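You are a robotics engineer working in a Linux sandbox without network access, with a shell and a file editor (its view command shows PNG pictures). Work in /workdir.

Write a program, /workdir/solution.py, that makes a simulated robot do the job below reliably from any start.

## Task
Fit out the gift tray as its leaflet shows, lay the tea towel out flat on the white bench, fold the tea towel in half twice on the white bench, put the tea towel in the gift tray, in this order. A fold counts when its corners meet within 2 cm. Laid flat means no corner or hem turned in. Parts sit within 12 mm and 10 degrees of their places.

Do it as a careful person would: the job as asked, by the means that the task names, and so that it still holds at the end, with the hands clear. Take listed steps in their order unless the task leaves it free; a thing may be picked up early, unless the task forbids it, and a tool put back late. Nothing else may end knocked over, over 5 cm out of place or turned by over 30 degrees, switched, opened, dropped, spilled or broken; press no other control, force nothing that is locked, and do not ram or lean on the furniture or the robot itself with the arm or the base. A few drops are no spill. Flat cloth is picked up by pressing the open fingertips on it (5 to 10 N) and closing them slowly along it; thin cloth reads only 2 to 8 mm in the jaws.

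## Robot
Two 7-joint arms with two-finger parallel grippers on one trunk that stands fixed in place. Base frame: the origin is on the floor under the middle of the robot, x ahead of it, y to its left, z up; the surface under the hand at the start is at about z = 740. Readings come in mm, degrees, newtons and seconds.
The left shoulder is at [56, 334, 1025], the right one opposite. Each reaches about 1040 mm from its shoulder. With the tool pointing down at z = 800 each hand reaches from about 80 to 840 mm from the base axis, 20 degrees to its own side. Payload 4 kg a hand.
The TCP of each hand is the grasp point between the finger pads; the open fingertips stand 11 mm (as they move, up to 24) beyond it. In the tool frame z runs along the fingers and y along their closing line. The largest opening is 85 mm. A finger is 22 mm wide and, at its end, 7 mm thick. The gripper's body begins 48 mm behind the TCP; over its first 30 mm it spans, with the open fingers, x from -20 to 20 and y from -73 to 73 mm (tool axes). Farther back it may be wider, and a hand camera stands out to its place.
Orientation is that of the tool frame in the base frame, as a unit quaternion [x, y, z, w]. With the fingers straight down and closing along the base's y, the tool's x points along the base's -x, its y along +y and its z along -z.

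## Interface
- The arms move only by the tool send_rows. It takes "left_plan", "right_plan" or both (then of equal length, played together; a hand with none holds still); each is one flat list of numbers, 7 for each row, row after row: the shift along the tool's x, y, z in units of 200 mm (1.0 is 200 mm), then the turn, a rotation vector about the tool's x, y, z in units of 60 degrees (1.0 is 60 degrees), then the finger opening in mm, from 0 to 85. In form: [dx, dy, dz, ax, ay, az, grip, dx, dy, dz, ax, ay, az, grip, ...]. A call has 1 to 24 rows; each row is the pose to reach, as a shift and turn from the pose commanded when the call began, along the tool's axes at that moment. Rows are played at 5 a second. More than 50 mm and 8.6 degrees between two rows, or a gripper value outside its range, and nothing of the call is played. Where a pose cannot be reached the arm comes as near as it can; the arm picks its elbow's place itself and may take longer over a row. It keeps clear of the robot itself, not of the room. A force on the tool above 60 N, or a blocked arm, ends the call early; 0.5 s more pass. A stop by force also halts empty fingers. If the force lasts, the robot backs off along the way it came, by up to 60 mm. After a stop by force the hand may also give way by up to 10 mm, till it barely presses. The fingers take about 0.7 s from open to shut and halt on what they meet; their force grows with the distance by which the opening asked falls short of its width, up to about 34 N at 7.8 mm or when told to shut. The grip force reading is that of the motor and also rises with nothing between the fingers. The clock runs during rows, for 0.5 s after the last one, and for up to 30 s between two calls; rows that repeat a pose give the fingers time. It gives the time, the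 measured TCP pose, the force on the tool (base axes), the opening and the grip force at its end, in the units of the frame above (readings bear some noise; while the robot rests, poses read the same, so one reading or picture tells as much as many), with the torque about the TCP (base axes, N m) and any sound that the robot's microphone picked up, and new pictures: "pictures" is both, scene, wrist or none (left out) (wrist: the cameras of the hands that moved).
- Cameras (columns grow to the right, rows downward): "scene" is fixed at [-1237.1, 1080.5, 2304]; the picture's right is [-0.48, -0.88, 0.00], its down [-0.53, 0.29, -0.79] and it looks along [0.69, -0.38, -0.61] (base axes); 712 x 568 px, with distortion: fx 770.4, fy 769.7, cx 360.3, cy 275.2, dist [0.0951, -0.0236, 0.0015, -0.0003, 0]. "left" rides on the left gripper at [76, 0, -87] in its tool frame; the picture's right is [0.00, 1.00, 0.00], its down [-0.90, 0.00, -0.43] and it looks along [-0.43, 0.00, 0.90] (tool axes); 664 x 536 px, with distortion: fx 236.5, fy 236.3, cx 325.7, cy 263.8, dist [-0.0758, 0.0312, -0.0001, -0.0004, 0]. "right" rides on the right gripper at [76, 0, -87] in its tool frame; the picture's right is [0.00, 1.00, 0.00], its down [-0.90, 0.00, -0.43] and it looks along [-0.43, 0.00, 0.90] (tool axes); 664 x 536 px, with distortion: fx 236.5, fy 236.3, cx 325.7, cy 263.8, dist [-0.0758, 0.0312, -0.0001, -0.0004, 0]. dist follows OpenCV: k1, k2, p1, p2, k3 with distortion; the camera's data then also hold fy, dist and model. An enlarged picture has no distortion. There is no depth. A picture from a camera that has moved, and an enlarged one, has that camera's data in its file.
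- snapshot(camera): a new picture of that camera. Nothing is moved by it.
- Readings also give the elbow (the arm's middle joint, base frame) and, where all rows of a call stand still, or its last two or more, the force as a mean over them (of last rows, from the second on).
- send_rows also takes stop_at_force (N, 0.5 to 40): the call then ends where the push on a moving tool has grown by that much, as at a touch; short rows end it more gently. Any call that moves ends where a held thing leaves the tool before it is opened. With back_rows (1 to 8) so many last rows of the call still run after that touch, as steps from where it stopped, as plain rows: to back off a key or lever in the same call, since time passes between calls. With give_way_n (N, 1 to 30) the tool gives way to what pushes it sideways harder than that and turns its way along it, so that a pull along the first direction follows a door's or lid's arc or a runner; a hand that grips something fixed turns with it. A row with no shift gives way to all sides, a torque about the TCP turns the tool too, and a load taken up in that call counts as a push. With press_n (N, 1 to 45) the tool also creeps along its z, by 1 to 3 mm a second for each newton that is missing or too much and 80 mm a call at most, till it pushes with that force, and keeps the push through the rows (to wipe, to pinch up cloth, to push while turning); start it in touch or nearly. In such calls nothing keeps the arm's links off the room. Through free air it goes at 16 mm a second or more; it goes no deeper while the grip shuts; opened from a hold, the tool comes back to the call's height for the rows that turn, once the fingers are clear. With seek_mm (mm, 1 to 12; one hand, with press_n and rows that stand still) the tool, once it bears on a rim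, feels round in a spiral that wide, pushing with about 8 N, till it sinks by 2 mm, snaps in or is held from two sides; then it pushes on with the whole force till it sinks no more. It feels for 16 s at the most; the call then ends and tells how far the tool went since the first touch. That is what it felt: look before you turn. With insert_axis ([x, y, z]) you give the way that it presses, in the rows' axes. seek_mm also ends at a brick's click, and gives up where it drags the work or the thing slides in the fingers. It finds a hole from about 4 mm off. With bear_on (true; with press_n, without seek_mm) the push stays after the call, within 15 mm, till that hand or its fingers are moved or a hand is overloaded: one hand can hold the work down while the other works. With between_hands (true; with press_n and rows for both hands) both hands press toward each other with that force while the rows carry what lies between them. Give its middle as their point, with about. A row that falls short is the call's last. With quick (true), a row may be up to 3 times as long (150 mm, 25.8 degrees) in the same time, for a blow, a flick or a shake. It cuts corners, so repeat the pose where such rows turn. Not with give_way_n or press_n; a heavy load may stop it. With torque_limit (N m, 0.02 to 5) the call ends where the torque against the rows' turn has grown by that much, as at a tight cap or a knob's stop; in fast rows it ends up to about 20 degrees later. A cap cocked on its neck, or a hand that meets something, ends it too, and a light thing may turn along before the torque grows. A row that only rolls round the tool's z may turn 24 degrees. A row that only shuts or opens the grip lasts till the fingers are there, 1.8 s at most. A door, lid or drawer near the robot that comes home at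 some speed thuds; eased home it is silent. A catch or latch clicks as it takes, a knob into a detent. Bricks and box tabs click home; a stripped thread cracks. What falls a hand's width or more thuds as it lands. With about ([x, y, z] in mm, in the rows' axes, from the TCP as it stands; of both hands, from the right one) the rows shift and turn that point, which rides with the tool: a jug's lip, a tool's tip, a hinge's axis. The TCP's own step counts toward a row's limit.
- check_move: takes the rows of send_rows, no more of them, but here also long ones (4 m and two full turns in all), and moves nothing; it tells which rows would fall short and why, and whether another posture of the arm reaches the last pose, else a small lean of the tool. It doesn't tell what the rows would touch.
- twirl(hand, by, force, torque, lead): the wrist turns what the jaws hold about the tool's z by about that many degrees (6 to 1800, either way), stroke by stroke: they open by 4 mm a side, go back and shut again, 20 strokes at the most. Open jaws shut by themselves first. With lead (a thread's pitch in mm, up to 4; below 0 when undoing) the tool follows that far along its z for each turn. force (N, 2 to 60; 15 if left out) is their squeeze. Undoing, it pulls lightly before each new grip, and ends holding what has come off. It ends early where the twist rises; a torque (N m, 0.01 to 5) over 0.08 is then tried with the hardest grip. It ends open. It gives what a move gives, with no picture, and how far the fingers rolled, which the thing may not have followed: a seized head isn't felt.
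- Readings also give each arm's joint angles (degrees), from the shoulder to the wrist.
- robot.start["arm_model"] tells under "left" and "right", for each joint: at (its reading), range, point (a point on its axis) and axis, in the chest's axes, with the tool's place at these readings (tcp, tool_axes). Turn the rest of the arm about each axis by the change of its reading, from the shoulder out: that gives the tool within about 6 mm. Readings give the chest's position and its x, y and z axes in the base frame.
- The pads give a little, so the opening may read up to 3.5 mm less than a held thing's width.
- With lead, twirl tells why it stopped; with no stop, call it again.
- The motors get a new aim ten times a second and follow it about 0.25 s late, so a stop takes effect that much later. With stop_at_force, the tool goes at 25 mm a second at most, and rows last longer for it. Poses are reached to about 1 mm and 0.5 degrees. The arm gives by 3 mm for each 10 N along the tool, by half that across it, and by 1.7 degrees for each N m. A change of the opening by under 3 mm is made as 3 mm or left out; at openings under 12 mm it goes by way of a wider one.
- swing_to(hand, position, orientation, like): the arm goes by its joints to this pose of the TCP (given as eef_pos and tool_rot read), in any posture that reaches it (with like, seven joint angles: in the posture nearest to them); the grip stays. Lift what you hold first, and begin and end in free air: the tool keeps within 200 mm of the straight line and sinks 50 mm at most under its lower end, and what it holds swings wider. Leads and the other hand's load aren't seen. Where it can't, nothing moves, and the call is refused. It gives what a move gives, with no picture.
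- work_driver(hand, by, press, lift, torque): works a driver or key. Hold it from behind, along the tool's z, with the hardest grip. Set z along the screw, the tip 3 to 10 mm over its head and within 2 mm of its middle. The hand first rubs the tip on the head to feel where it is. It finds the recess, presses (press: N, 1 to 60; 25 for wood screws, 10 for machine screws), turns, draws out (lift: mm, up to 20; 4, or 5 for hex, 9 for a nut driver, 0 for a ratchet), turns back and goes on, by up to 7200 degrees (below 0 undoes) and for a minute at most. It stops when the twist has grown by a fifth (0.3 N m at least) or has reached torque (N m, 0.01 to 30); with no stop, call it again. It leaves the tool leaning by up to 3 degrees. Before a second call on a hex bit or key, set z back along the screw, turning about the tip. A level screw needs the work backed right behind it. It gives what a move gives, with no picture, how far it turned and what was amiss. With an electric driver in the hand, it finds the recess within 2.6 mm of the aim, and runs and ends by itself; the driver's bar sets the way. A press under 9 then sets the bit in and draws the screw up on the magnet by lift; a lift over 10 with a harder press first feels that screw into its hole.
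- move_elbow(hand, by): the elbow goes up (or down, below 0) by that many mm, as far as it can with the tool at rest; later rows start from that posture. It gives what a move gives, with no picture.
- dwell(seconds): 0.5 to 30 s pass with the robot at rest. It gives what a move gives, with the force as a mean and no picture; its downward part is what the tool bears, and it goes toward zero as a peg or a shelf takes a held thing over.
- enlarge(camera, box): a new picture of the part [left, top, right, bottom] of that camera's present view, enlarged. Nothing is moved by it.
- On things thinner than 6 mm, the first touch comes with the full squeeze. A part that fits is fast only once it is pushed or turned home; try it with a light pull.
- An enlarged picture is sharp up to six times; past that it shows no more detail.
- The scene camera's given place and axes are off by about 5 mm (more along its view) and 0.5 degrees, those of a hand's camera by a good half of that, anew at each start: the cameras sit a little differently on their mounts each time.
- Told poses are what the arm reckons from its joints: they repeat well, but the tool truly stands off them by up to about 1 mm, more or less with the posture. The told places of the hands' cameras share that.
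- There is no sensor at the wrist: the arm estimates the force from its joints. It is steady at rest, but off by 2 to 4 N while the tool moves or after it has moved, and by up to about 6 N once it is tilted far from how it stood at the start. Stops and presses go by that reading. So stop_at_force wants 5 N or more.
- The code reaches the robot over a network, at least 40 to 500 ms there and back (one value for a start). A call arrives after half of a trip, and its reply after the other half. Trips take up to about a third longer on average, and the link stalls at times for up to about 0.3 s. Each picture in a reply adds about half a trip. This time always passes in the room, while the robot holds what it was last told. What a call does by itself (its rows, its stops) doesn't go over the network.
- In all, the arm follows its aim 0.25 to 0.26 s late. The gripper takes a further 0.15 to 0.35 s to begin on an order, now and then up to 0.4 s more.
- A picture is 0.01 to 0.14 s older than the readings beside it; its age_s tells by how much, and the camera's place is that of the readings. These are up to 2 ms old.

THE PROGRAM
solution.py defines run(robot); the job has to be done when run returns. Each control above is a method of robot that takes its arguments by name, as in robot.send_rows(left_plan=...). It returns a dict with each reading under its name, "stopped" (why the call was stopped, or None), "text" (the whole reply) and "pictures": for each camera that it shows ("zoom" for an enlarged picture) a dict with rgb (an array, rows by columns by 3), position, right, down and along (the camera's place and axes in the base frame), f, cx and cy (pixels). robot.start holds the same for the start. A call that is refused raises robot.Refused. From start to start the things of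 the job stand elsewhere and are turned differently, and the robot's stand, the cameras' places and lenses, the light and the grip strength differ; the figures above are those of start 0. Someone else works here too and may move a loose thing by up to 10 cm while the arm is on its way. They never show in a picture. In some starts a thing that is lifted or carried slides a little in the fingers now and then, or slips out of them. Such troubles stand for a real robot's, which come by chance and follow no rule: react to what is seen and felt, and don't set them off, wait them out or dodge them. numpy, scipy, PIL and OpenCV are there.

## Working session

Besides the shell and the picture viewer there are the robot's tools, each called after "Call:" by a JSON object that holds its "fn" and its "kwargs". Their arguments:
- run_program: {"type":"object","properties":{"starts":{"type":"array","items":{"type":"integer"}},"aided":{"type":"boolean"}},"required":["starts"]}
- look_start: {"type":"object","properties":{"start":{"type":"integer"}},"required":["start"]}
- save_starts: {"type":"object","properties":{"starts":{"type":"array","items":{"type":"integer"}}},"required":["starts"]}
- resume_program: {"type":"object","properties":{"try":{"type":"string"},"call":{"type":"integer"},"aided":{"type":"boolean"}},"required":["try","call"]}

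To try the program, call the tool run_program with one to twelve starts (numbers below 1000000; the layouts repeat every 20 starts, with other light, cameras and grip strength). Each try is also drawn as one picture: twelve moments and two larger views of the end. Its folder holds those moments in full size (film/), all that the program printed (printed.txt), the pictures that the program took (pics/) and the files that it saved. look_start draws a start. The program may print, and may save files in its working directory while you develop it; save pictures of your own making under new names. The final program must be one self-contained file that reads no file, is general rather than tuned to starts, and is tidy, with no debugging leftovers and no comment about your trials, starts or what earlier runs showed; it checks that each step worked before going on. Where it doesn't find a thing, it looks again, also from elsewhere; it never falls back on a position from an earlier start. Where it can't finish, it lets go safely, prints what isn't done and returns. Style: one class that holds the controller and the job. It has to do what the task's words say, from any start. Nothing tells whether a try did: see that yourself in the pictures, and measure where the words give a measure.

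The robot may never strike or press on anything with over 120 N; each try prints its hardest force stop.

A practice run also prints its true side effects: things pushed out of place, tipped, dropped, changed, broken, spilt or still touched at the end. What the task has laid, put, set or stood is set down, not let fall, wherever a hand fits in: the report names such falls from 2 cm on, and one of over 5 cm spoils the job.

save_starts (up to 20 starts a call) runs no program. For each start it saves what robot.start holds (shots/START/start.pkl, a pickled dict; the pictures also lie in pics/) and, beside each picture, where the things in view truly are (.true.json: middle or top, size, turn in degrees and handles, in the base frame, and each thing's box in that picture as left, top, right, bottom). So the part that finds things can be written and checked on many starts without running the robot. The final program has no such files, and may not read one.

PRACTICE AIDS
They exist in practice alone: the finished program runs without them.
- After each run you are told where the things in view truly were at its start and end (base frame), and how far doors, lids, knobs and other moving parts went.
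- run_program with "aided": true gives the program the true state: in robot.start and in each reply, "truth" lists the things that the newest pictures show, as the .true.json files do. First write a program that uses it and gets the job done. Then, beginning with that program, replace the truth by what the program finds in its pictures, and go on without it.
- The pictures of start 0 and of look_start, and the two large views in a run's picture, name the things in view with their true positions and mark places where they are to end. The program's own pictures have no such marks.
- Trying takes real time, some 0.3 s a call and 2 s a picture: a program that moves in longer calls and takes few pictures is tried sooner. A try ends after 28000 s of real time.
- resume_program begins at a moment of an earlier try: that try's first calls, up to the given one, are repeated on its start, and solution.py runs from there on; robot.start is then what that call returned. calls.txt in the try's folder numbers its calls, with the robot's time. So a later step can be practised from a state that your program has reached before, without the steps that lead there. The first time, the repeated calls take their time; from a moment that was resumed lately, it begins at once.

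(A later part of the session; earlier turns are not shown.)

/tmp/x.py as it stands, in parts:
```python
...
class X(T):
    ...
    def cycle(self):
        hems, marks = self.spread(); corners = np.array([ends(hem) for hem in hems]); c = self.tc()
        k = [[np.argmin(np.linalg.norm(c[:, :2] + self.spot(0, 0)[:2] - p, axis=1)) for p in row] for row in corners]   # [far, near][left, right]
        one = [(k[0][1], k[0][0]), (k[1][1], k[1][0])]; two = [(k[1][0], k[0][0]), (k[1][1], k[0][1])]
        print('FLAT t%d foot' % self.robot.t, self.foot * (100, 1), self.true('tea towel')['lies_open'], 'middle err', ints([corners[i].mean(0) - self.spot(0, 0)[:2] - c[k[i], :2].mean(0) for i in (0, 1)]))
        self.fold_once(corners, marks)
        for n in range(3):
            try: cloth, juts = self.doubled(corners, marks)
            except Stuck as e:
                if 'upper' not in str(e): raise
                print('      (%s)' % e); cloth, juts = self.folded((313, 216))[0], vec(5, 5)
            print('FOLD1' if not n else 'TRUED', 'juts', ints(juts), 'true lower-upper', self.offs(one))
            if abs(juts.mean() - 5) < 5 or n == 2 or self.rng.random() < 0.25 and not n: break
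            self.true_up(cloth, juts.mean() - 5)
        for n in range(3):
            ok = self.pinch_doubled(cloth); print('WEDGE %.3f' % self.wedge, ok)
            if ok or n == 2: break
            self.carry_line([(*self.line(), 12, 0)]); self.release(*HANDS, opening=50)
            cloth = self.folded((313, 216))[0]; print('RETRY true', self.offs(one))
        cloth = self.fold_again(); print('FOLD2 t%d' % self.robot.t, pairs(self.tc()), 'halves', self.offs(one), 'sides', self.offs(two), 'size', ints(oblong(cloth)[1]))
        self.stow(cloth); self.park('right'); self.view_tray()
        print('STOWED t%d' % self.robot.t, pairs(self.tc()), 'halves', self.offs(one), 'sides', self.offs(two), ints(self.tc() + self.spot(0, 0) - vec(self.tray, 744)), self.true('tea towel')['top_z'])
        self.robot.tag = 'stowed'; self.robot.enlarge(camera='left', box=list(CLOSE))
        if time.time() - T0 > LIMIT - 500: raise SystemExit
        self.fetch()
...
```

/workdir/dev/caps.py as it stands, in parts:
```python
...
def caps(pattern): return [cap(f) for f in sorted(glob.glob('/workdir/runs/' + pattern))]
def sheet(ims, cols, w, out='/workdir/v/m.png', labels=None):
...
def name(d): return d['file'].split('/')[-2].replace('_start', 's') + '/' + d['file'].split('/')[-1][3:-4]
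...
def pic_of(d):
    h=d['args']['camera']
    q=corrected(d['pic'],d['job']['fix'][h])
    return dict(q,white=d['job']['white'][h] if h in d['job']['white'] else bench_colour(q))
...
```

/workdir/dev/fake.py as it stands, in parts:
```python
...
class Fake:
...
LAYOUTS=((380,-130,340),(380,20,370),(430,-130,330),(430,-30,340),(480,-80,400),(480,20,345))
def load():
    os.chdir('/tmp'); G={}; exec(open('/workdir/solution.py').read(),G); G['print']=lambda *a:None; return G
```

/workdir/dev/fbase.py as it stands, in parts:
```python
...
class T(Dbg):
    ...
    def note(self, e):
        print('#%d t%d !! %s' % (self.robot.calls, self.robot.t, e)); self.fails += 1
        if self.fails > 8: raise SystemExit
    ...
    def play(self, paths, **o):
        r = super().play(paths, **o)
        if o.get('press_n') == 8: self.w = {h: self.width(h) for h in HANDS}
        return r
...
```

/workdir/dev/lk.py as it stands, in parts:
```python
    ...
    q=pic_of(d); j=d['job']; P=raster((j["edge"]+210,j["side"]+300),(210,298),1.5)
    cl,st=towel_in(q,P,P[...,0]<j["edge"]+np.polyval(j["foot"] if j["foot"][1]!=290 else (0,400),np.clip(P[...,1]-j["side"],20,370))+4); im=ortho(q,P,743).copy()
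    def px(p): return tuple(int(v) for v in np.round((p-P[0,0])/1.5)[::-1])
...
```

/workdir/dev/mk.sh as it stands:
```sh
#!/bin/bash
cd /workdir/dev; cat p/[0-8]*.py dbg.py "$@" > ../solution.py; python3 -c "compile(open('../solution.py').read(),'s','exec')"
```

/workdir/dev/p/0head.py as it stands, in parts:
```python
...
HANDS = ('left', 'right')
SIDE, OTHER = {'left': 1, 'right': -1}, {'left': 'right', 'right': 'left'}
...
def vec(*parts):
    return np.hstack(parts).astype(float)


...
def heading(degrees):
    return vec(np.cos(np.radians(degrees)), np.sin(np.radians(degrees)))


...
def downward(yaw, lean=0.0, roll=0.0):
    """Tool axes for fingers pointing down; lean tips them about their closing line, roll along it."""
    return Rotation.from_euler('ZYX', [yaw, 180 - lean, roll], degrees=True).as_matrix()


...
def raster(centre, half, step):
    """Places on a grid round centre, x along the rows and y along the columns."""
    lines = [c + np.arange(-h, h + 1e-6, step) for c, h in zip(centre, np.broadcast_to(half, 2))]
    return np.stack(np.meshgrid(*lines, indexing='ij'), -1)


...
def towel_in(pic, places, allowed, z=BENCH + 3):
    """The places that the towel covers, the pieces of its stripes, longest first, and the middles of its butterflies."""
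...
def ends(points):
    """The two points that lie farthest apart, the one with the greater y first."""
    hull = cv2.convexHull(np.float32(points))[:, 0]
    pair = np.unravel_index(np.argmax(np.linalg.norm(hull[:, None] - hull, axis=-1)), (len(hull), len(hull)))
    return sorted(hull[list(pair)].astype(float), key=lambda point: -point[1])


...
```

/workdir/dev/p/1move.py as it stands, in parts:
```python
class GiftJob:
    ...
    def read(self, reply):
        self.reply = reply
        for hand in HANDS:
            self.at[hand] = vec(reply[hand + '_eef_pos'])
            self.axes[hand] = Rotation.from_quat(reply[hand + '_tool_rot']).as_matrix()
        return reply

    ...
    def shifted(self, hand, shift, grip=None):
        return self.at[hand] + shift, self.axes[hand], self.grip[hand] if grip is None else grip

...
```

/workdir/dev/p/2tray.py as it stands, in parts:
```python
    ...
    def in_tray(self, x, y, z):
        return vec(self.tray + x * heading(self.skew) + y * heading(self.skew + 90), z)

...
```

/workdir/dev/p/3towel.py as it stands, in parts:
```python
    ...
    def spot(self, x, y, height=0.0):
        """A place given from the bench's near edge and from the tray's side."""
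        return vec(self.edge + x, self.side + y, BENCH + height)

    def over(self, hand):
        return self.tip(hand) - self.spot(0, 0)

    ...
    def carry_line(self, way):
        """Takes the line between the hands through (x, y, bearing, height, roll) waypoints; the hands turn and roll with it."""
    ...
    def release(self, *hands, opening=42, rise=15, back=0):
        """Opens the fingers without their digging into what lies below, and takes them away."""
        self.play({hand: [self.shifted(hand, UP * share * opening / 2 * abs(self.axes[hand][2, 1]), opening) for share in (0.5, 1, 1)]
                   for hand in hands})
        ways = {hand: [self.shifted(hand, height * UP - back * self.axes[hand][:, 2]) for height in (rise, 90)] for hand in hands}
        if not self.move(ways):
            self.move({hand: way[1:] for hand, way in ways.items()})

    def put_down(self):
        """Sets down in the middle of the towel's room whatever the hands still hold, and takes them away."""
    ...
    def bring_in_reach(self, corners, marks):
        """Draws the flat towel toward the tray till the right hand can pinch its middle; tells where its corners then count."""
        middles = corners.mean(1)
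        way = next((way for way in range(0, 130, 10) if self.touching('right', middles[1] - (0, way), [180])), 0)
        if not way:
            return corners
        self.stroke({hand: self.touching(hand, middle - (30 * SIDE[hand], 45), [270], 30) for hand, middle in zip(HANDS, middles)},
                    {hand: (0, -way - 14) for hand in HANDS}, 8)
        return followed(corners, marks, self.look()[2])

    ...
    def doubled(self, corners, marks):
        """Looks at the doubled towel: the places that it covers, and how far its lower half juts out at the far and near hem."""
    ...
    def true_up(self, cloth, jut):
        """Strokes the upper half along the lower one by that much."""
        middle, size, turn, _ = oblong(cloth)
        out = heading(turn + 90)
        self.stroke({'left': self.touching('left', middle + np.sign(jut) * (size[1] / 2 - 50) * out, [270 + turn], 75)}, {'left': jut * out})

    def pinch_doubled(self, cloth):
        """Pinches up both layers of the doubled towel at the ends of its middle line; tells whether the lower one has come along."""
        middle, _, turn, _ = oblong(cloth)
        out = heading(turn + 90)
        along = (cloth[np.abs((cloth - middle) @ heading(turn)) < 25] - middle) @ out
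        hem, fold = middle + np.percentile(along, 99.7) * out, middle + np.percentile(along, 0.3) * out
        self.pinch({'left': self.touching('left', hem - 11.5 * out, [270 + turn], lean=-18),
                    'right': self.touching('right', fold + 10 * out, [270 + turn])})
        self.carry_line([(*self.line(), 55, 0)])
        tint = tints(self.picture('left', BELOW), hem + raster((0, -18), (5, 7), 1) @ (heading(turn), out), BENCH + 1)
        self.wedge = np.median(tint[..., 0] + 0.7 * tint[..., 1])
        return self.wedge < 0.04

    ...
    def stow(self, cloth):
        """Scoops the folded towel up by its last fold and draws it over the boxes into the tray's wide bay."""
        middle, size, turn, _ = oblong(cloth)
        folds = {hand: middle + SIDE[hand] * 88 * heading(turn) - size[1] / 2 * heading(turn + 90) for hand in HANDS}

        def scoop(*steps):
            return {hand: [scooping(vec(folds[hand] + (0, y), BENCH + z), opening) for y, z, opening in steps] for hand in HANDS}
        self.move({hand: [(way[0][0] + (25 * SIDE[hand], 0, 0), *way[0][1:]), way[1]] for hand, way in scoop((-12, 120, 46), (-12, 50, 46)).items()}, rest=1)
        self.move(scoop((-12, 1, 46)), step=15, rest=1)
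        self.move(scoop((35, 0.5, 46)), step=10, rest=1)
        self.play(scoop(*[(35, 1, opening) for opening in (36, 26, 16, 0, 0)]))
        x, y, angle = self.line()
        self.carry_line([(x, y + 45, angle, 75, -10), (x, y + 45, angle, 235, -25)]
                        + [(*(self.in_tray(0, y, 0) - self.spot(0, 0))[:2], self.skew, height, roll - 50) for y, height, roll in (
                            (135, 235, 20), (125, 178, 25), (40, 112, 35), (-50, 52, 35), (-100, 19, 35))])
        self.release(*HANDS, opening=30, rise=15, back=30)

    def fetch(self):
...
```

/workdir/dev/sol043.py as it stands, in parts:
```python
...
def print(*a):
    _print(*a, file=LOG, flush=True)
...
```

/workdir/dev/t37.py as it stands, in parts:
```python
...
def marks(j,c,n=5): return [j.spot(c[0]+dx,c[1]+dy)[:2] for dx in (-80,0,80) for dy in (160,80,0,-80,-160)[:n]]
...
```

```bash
                    except Stuck as e: j.note(e)
    except SystemExit: pass
E
cat fbase.py g3.py > /tmp/x.py; ./mk.sh /tmp/x.py
cat > t37.py <<'E'
from fake import *
import itertools
G=load()
def marks(j,c,n=5): return [j.spot(c[0]+dx,c[1]+dy)[:2] for dx in (-80,0,80) for dy in (160,80,0,-80,-160)[:n]]
for n,((tx,ty,depth),keep) in enumerate(itertools.product(LAYOUTS,HANDS)):
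    r=Fake(); j=G['X'](r); j.rng=np.random.default_rng(0)
    j.tray=vec(tx,ty); j.edge,j.side,j.board,j.foot=tx-199,ty+135,470,vec(0,depth)
    for h in HANDS: j.swing(h,*PARKED[h])
    r.truth=[dict(name='tea towel',centre=[0,0,0],own_corners=[[530,260,1040],[500,0,1200],[560,0,1100],[530,0,1350]],lies_open=.3,top_z=0,tilt=0,yaw=0)]; j.robot.take(dict(truth=r.truth))
    ap=(299,370) if keep=='right' else (299,205)
    tri=np.array([(70,35),(70,535),ap]); pts=raster((200,300),(200,290),2).reshape(-1,2); pts=pts[[cv2.pointPolygonTest(np.float32(tri),tuple(map(float,p)),False)>0 for p in pts[:]]]
    k=vec(70,35) if keep=='right' else vec(70,535); d=unit(k-ap); nn=heading(bearing(d)+90); nn*=-np.sign(nn[0])
    st=np.array([ap+d*s+nn*(18+w) for s in range(0,400,2) for w in (-3,0,3)])
    O=j.spot(0,0)[:2]; X=min(depth-160,184)
    q=[(rect(j,(200,260),(150,150)),[]),(pts+O,[st+O]),flat(j,(160,240),l=405),flat(j,(160,240),l=415),flat(j,(X,245),l=420),flat(j,(X,245))]
    x1=min(172,depth-166); x2=np.clip(depth-190,135,200)
    def look(hand='left',leaflet=False):
        if hand=='left' and not j.holding('right'): j.park('right')
        j.go(hand,(*reaching(hand,j.spot(159,225-70*(hand=='right'),330-40*(hand=='right')),180),85)); 
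        f=sys._getframe(1); who=f.f_code.co_name
        if who=='bring_in_reach': return None,None,marks(j,(X,245+j.over('right')[1]-200))
        if who=='folded':
            if f.f_back.f_code.co_name=='fold_again': return rect(j,(x2,215),(216,156)),[],[]
            return rect(j,(x1,210),(313,226)),[rect(j,(x1+k*138,210),(6,226)) for k in (-1,1)],marks(j,(x1,90),2)
        return (*(q.pop(0) if len(q)>1 else q[0]),marks(j,(X,245)))
    j.look=look; j.measure_bench=lambda:0; j.view_tray=lambda:0; j.survey=lambda:0; j.fetch=lambda:0
    def picture(hand,box=None): return dict(position=j.at[hand]+j.axes[hand]@CAMERA)
    j.picture=picture; G['tints']=lambda *a:np.zeros((3,3,3))
    def ht(pic,place,way,lm):
        h='left' if way>0 else 'right'; z=j.tip(h)[2]-(380 if h=='left' else 470); return vec(place,z) if z<1077 else None
    G['hanging_tip']=ht
    def note(e): print('NOTE',e)
    j.note=note
    j.lowest_point=lambda h:G['GiftJob'].lowest_point(j,h)
    gaps={}; play=j.play
    def pl(paths,**o):
        if len(paths)==2:
            for (a,A,_),(b,B,_) in zip(paths['left'],paths['right']):
                s=np.linspace(100,310,8)[:,None]; g=np.linalg.norm((a-s*A[:,2])[:,None]-(b-s*B[:,2]),axis=-1).min()
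                if g<165: w=r.where(); gaps[w]=int(min(gaps.get(w,999),g))
        return play(paths,**o)
    j.play=pl
    try: j.cycle()
    except G['Stuck'] as e: print('STUCK',e)
    print(tx,ty,depth,keep,int(r.r['t']),len(q),*[(k,v) for k,v in r.bad.items() if 'take_lowest' not in k[0]],gaps)
E
sed -i "s/'draw_pair')\]/'draw_pair','pl','bear','carry_line','where')]/" fake.py; python3 t37.py
```

```text
380 -130 340 left 374 1 (('lowest_point:1030', 'l'), (69, -90, [527, 301, 1411])) (('look:19', 'l'), (29, -34, [276, 345, 986])) (('release:959', 'r'), (20, -68, [229, 110, 832])) {'press:922': 100, 'release:959': 89, 'press:925': 100, 'nip:938': 100, 'nip:939': 100, 'pinch_doubled:1211': 100, 'fold_again:1219': 98, 'release:956': 100, 'stow:1237': 89}
380 -130 340 right 396 1 (('lowest_point:1030', 'l'), (69, -90, [527, 301, 1411])) (('look:19', 'l'), (17, 0, [284, 331, 997])) (('release:959', 'r'), (20, -68, [229, 110, 832])) {'press:922': 100, 'release:959': 89, 'press:925': 100, 'nip:938': 100, 'nip:939': 100, 'pinch_doubled:1211': 100, 'fold_again:1219': 98, 'release:956': 100, 'stow:1237': 89}
STUCK the tea towel lies out of reach
380 20 370 left 288 1 (('lowest_point:1030', 'l'), (69, -90, [527, 301, 1411])) {'press:922': 130}
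STUCK the tea towel lies out of reach
380 20 370 right 309 1 (('lowest_point:1030', 'l'), (69, -90, [527, 301, 1411])) {'press:922': 130}
430 -130 330 left 372 1 (('lowest_point:1030', 'l'), (69, -90, [527, 301, 1411])) (('look:19', 'l'), (19, -33, [324, 345, 985])) (('release:959', 'r'), (20, -65, [257, 73, 830])) {'press:922': 100, 'release:959': 89, 'press:925': 100, 'nip:938': 100, 'nip:939': 100, 'pinch_doubled:1211': 100, 'fold_again:1219': 99, 'release:956': 100, 'stow:1237': 128}
430 -130 330 right 394 1 (('lowest_point:1030', 'l'), (69, -90, [527, 301, 1411])) (('release:959', 'r'), (20, -65, [257, 73, 830])) {'press:922': 100, 'release:959': 89, 'press:925': 100, 'nip:938': 100, 'nip:939': 100, 'pinch_doubled:1211': 100, 'fold_again:1219': 99, 'release:956': 100, 'stow:1237': 128}
430 -30 340 left 377 1 (('lowest_point:1030', 'l'), (69, -90, [527, 301, 1411])) {'press:922': 100, 'press:925': 100, 'nip:938': 100, 'nip:939': 100, 'pinch_doubled:1211': 100, 'fold_again:1219': 99, 'release:956': 100, 'release:959': 89, 'stow:1237': 124}
430 -30 340 right 399 1 (('lowest_point:1030', 'l'), (69, -90, [527, 301, 1411])) {'press:922': 100, 'press:925': 100, 'nip:938': 100, 'nip:939': 100, 'pinch_doubled:1211': 100, 'fold_again:1219': 99, 'release:956': 100, 'release:959': 89, 'stow:1237': 124}
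480 -80 400 left 372 1 (('lowest_point:1030', 'l'), (69, -90, [527, 301, 1411])) {'press:922': 100, 'press:925': 100, 'nip:938': 100, 'nip:939': 100, 'pinch_doubled:1211': 100, 'fold_again:1219': 98, 'release:956': 100, 'release:959': 89, 'stow:1237': 117}
480 -80 400 right 388 1 (('lowest_point:1030', 'l'), (69, -90, [527, 301, 1411])) {'press:922': 100, 'press:925': 100, 'nip:938': 100, 'nip:939': 100, 'pinch_doubled:1211': 100, 'fold_again:1219': 98, 'release:956': 100, 'release:959': 89, 'stow:1237': 117}
STUCK the tea towel lies out of reach
480 20 345 left 289 1 (('lowest_point:1030', 'l'), (69, -90, [527, 301, 1411])) {'press:922': 151}
STUCK the tea towel lies out of reach
480 20 345 right 311 1 (('lowest_point:1030', 'l'), (69, -90, [527, 301, 1411])) {'press:922': 151}
```

```bash
cd /workdir/dev; python3 - <<'E'
from caps import *
print(downward(270,-18).round(2)); print(downward(180,0,50).round(2))
E
grep -h -A12 'VARIANT 1' ../runs/051_start*/log.txt | cut -c1-220 | head -70; ls ../runs/051_start*/cap*lifted* ../runs/051_start*/cap*exposed*
```

```text
[[ 0.   1.   0. ]
 [ 0.9 -0.   0.3]
 [ 0.3  0.  -0.9]]
[[ 1.  -0.   0. ]
 [-0.  -0.6  0.8]
 [-0.  -0.8 -0.6]]
VARIANT 1
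#232   pinch l [175,273] y269 l10 z2 w5.2 r [174,80] y269 l0 z-0 w5.6
#244 t616 lookl [232,164] a-1 ['234/194'] | 0.28 [[290,296,10],[316,296,6],[322,289,1],[287,272,2]] [26,38,25,10,33,37]
      (the tea towel's corners don't meet)
FOLD2
STOWED [23, 36, 32, 15, 32, 40] [[97,-88,1],[120,-91,1],[124,-106,1],[92,-118,13]]
../runs/051_start14/cap037_exposed.pkl
../runs/051_start14/cap038_lifted.pkl
../runs/051_start14/cap039_lifted.pkl
../runs/051_start17/cap021_lifted.pkl
../runs/051_start17/cap022_lifted.pkl
../runs/051_start6/cap030_lifted.pkl
../runs/051_start6/cap031_lifted.pkl
../runs/051_start8/cap027_lifted.pkl
../runs/051_start8/cap028_lifted.pkl
```

```bash
cd /workdir/dev; cat caps.py | head -40; python3 - <<'E'
from caps import *
D=caps('051_start14/cap*exposed*')+caps('051_start*/cap*lifted*')
ims=[];lab=[]
for d in D:
    j=d['job']; print(name(d), d['args'].get('camera'), 'zl',j['axes']['left'][:,2].round(2),'zr',j['axes']['right'][:,2].round(2), j['variant'])
    if d['args']['camera']=='left': ims.append(pic_of(d)['rgb']); lab.append(name(d))
sheet(ims,3,520,labels=lab)
E
```

```text
import pickle, glob, cv2, numpy as np
def cap(f):
    d = pickle.load(open(f, 'rb')); p = d['pic']
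    p['rgb'] = cv2.imdecode(p['rgb'], cv2.IMREAD_COLOR)
    d['file'] = f
    return d
def caps(pattern): return [cap(f) for f in sorted(glob.glob('/workdir/runs/' + pattern))]
def sheet(ims, cols, w, out='/workdir/v/m.png', labels=None):
    h = int(max(w * im.shape[0] / im.shape[1] for im in ims)); tiles = []
    for i, im in enumerate(ims):
        if im.dtype != np.uint8: im = np.clip(im, 0, 255).astype(np.uint8)
        if im.ndim == 2: im = np.dstack([im] * 3)
        t = np.zeros((h, w, 3), np.uint8); r = cv2.resize(im[..., ::-1], (w, int(w * im.shape[0] / im.shape[1])), interpolation=cv2.INTER_AREA); t[:r.shape[0]] = r
        if labels: cv2.putText(t, str(labels[i]), (3, 13), 0, 0.45, (0, 0, 255), 1)
        tiles.append(t)
    while len(tiles) % cols: tiles.append(tiles[0] * 0)
    cv2.imwrite(out, np.vstack([np.hstack(tiles[i:i + cols]) for i in range(0, len(tiles), cols)]))
def name(d): return d['file'].split('/')[-2].replace('_start', 's') + '/' + d['file'].split('/')[-1][3:-4]
exec(open('/workdir/dev/p/0head.py').read())
np.set_printoptions(precision=1,suppress=True,linewidth=250)
def pic_of(d):
    h=d['args']['camera']
    q=corrected(d['pic'],d['job']['fix'][h])
    return dict(q,white=d['job']['white'][h] if h in d['job']['white'] else bench_colour(q))
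def ortho(q,P,z):
    uv=project(q,lift(P,z)).astype(np.float32); return cv2.remap(q['rgb'],uv[...,0],uv[...,1],1)
051s14/037_exposed left zl [-0.  0. -1.] zr [-0. -0. -1.] 1
051s14/038_lifted left zl [-0.   0.2 -1. ] zr [-0.  0. -1.] 1
051s14/039_lifted right zl [-0.   0.2 -1. ] zr [-0.  0. -1.] 1
051s17/021_lifted left zl [ 0.  0. -1.] zr [-0.  0. -1.] 2
051s17/022_lifted right zl [ 0.  0. -1.] zr [-0.  0. -1.] 2
051s6/030_lifted left zl [ 0.  -0.2 -1. ] zr [-0.  -0.1 -1. ] 0
051s6/031_lifted right zl [ 0.  -0.2 -1. ] zr [-0.  -0.1 -1. ] 0
051s8/027_lifted left zl [ 0. -0. -1.] zr [ 0.  0. -1.] 2
051s8/028_lifted right zl [ 0. -0. -1.] zr [ 0.  0. -1.] 2
```

View /workdir/v/m.png

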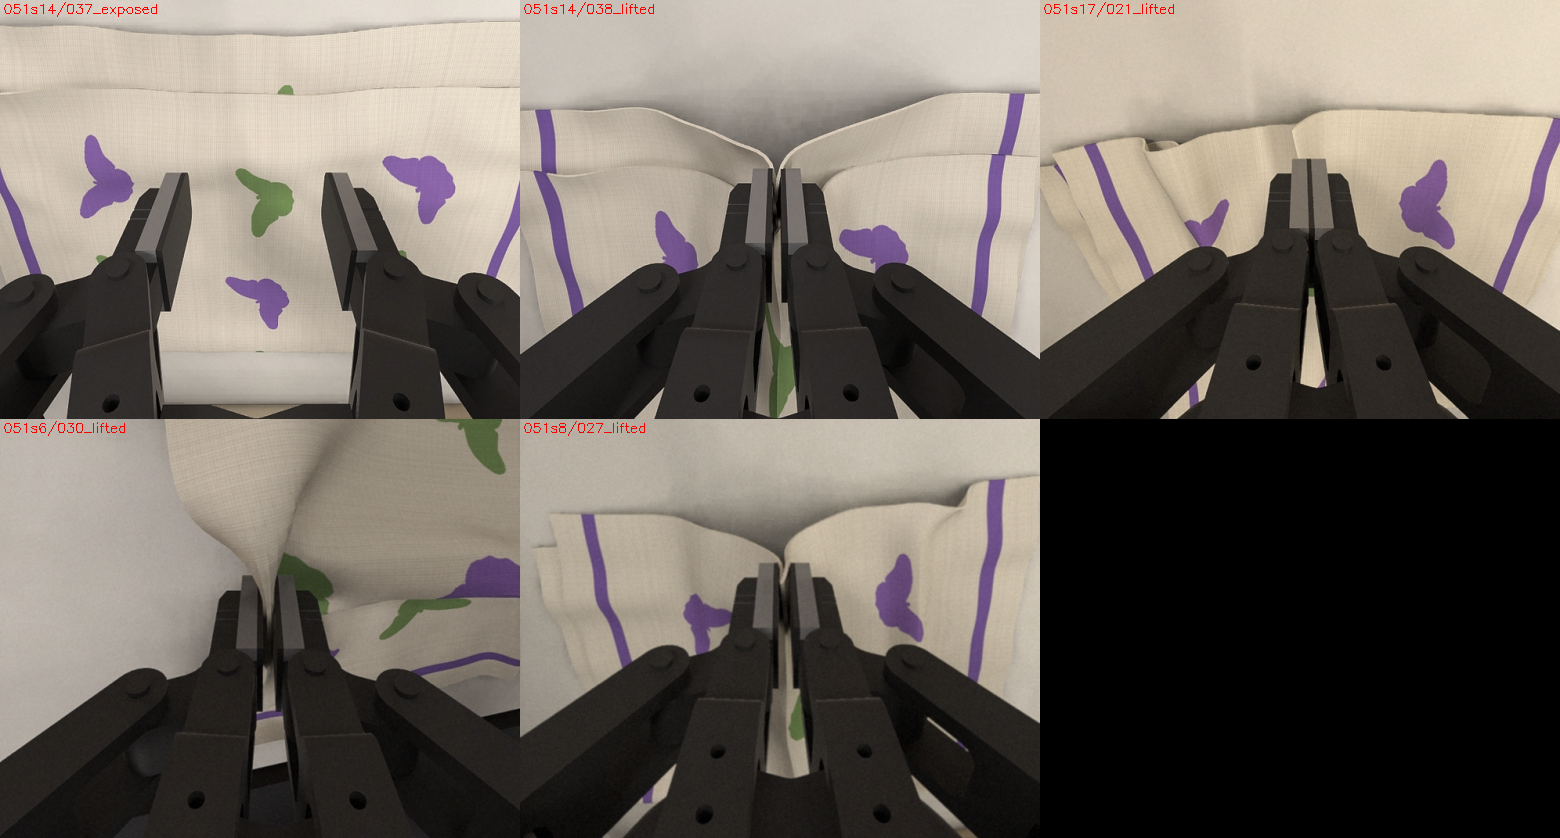

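```bash
cd /workdir/dev; python3 - <<'E'
def sub(f,a,b):
    s=open(f).read(); assert s.count(a)==1,(f,a,s.count(a)); open(f,'w').write(s.replace(a,b))
sub('p/3towel.py','lean=-18','lean=18')
sub('p/3towel.py','middle - (30 * SIDE[hand], 45)','middle - (0, 45)')
sub('t37.py',"marks(j,(X,245+j.over('right')[1]-200))","marks(j,(X,245+j.drag))")
sub('t37.py',"    gaps={}","    st0=j.stroke\n    def st1(p,d,force=5): j.drag=list(d.values())[0][1]; st0(p,d,force)\n    j.stroke=st1\n    gaps={}")
sub('t37.py',"if 'take_lowest' not in k[0]","if 'lowest' not in k[0] and 'look' not in k[0]")
sub('t37.py',"itertools.product(LAYOUTS,HANDS)","itertools.product(LAYOUTS+((380,-130,400),(380,-30,400),(430,-30,318)),HANDS[:1])")
E
cat fbase.py g3.py > /tmp/x.py; ./mk.sh /tmp/x.py; python3 t37.py
```

```text
380 -130 340 left 373 1 (('release:959', 'r'), (21, -69, [227, 110, 832])) {'press:922': 128, 'release:959': 113, 'stow:1237': 89, 'release:956': 113}
380 20 370 left 402 1 (('press:922', 'r'), (18, -78, [201, 335, 840])) {'press:922': 142, 'stow:1237': 107, 'release:956': 107, 'release:959': 101}
430 -130 330 left 372 1 (('release:959', 'r'), (20, -65, [257, 73, 830])) {'press:922': 130, 'release:959': 132, 'stow:1237': 128, 'release:956': 132}
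430 -30 340 left 377 1 {'press:922': 135, 'stow:1237': 124, 'release:956': 122, 'release:959': 122}
480 -80 400 left 373 1 (('release:959', 'l'), (17, 30, [594, 164, 892])) {'press:922': 117, 'stow:1237': 117, 'release:956': 120, 'release:959': 120}
480 20 345 left 400 1 {'press:922': 159, 'stow:1237': 118, 'release:956': 117, 'release:959': 115}
380 -130 400 left 373 1 (('release:959', 'r'), (16, -71, [216, 78, 806])) {'press:922': 117, 'stow:1237': 89, 'release:956': 113, 'release:959': 113}
380 -30 400 left 377 1 (('press:922', 'r'), (18, -79, [201, 349, 840])) {'press:922': 126, 'stow:1237': 74, 'release:956': 74, 'release:959': 66}
430 -30 318 left 376 1 {'press:922': 139, 'stow:1237': 124, 'release:956': 122, 'release:959': 122}
```

```bash
cd /workdir/dev; python3 - <<'E'
def sub(f,a,b):
    s=open(f).read(); assert s.count(a)==1,(f,a,s.count(a)); open(f,'w').write(s.replace(a,b))
sub('p/3towel.py','''        self.carry_line([(x, y + 45, angle, 75, -10), (x, y + 45, angle, 235, -25)]
                        + [(*(self.in_tray(0, y, 0) - self.spot(0, 0))[:2], self.skew, height, roll - 50) for y, height, roll in (
                            (135, 235, 20), (125, 178, 25), (40, 112, 35), (-50, 52, 35), (-100, 19, 35))])
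        self.release(*HANDS, opening=30, rise=15, back=30)
''','''        self.carry_line([(x, y + 45, angle, 75, -10), (x, y + 45, angle, 230, -25)]
                        + [(*(self.in_tray(0, y, 0) - self.spot(0, 0))[:2], self.skew, height, roll - 50) for y, height, roll in (
                            (130, 230, 15), (120, 168, 15), (40, 110, 10), (-35, 55, 3), (-72, 17, 0))])
        # The trailing fingers brush the upright fold over as they leave.
        self.play({hand: [self.shifted(hand, vec(-y * heading(self.skew + 90), z), 26)
                          for y, z in ((0, 0), (0, 0), (8, 1), (18, 4), (27, 12), (30, 30), (30, 70), (30, 110))] for hand in HANDS})
''')
sub('fake.py',"'draw_pair',","'draw_pair','press','pinch','release','nip','stroke','st1',")
E
cat fbase.py g3.py > /tmp/x.py; ./mk.sh /tmp/x.py; python3 t37.py
```

```text
380 -130 340 left 372 1 (('fold_once:1184', 'r'), (16, -71, [217, 78, 806])) (('fold_again:1222', 'r'), (21, -69, [227, 110, 832])) {'fold_once:1180': 128, 'fold_once:1184': 157, 'stow:1237': 160, 'stow:1241': 160}
380 20 370 left 401 1 (('bring_in_reach:1172', 'r'), (17, 11, [201, 353, 840])) (('fold_once:1180', 'r'), (18, -78, [201, 335, 840])) {'bring_in_reach:1172': 142}
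430 -130 330 left 370 1 (('fold_once:1184', 'r'), (20, -65, [257, 73, 830])) (('stow:1241', 'l'), (19, 50, [516, -230, 890])) {'fold_once:1180': 130, 'fold_once:1184': 159, 'stow:1237': 161, 'stow:1241': 161}
430 -30 340 left 376 1 {'fold_once:1180': 135}
480 -80 400 left 372 1 (('fold_again:1222', 'l'), (17, 30, [594, 164, 892])) (('stow:1241', 'l'), (15, 45, [566, -180, 890])) {'fold_once:1180': 117, 'stow:1237': 159, 'stow:1241': 159}
480 20 345 left 399 1 {'bring_in_reach:1172': 159}
380 -130 400 left 372 1 (('fold_once:1184', 'r'), (16, -71, [216, 78, 806])) {'fold_once:1180': 117, 'stow:1237': 160, 'stow:1241': 160}
380 -30 400 left 377 1 (('fold_once:1180', 'r'), (18, -79, [201, 349, 840])) {'fold_once:1180': 126}
430 -30 318 left 375 1 {'fold_once:1180': 139}
```

```bash
cd /workdir/dev; python3 - <<'E'
def sub(f,a,b):
    s=open(f).read(); assert s.count(a)==1,(f,a,s.count(a)); open(f,'w').write(s.replace(a,b))
sub('g3.py','''                    except Stuck as e: j.note(e)
''','''                    except Stuck as e: j.note(e)
            except Exception:
                import traceback; j.note(traceback.format_exc()[-600:]); j.put_down()
''')
sub('lk.py','cl,st=towel_in','cl,st,mk=towel_in')
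E
cat fbase.py g3.py > /tmp/x.py; ./mk.sh /tmp/x.py
cat > t51.py <<'E'
from fake import *
import glob,re
G=load()
for lg in sorted(glob.glob('/workdir/runs/051_start*/log.txt')):
    L=open(lg).read().split('\n'); run=lg.split('/')[-2]; D={d['call']:d for d in caps(run+'/cap*look*')}
    for i,l in enumerate(L):
        if l.startswith('FLAT'):
            a=int(re.match(r'#(\d+)',L[i-1])[1]); b=[int(re.match(r'#(\d+)',x)[1]) for x in L[i:] if 'lookl' in x][:1]
            if not b: continue
            def seen(d):
                q=pic_of(d); j=d['job']; P=raster((j["edge"]+210,j["side"]+300),(210,297),1.5)
                return towel_in(q,P,P[...,0]<j["edge"]+np.polyval(j["foot"],np.clip(P[...,1]-j["side"],20,370))+4)
            cl,st,mk=seen(D[a]); hems=sorted(st[:2],key=lambda s:-s[:,0].mean()); corners=np.array([ends(h) for h in hems])
            c=np.array(D[a]['truth']['tea towel']['own_corners']); k=[[np.argmin(np.linalg.norm(c[:,:2]-p,axis=1)) for p in row] for row in corners]
            j=G['GiftJob'](Fake()); S=seen(D[b[0]]); j.folded=lambda size:S
            c=np.array(D[b[0]]['truth']['tea towel']['own_corners'])
            try: print(run,len(mk),len(S[2]),j.doubled(corners,mk)[1],[(c[r[1]]-c[r[0]])[:2] for r in k])
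            except G['Stuck'] as e: print(run,e,len(mk),len(S[2]))
E
python3 t51.py
```

```text
051_start14 16 6 [25.4 25.2] [array([ 4., 30.]), array([ 4., 26.])]
051_start17 15 8 [-1.5 -7.3] [array([-3., -5.]), array([ -6., -14.])]
051_start6 15 8 [-0.1 -2.8] [array([-3., -9.]), array([ -4., -24.])]
051_start8 15 8 [-0.9  1.1] [array([ -4., -15.]), array([ -7., -20.])]
051_start9 15 8 [-12.5 -26. ] [array([-6., 30.]), array([ -5., -77.])]
```

```bash
cd /workdir/dev; python3 - <<'E'
def sub(f,a,b):
    s=open(f).read(); assert s.count(a)==1,(f,a,s.count(a)); open(f,'w').write(s.replace(a,b))
sub('g3.py','''        for n in range(3):
            try: cloth, juts''','''        for n in range(4):
            try: cloth, juts''')
sub('g3.py','''            if abs(juts.mean() - 5) < 5 or n == 2 or self.rng.random() < 0.25 and not n: break
            self.true_up(cloth, juts.mean() - 5)''','''            if 3 < juts.mean() < 11 or n == 3 or self.rng.random() < 0.25 and not n: break
            self.true_up(cloth, juts.mean() - 6 if juts.mean() > 3 else min(juts.mean() - 6, -11))''')
E
cat fbase.py g3.py > /tmp/x.py; ./mk.sh /tmp/x.py
```

```text
(no output)
```

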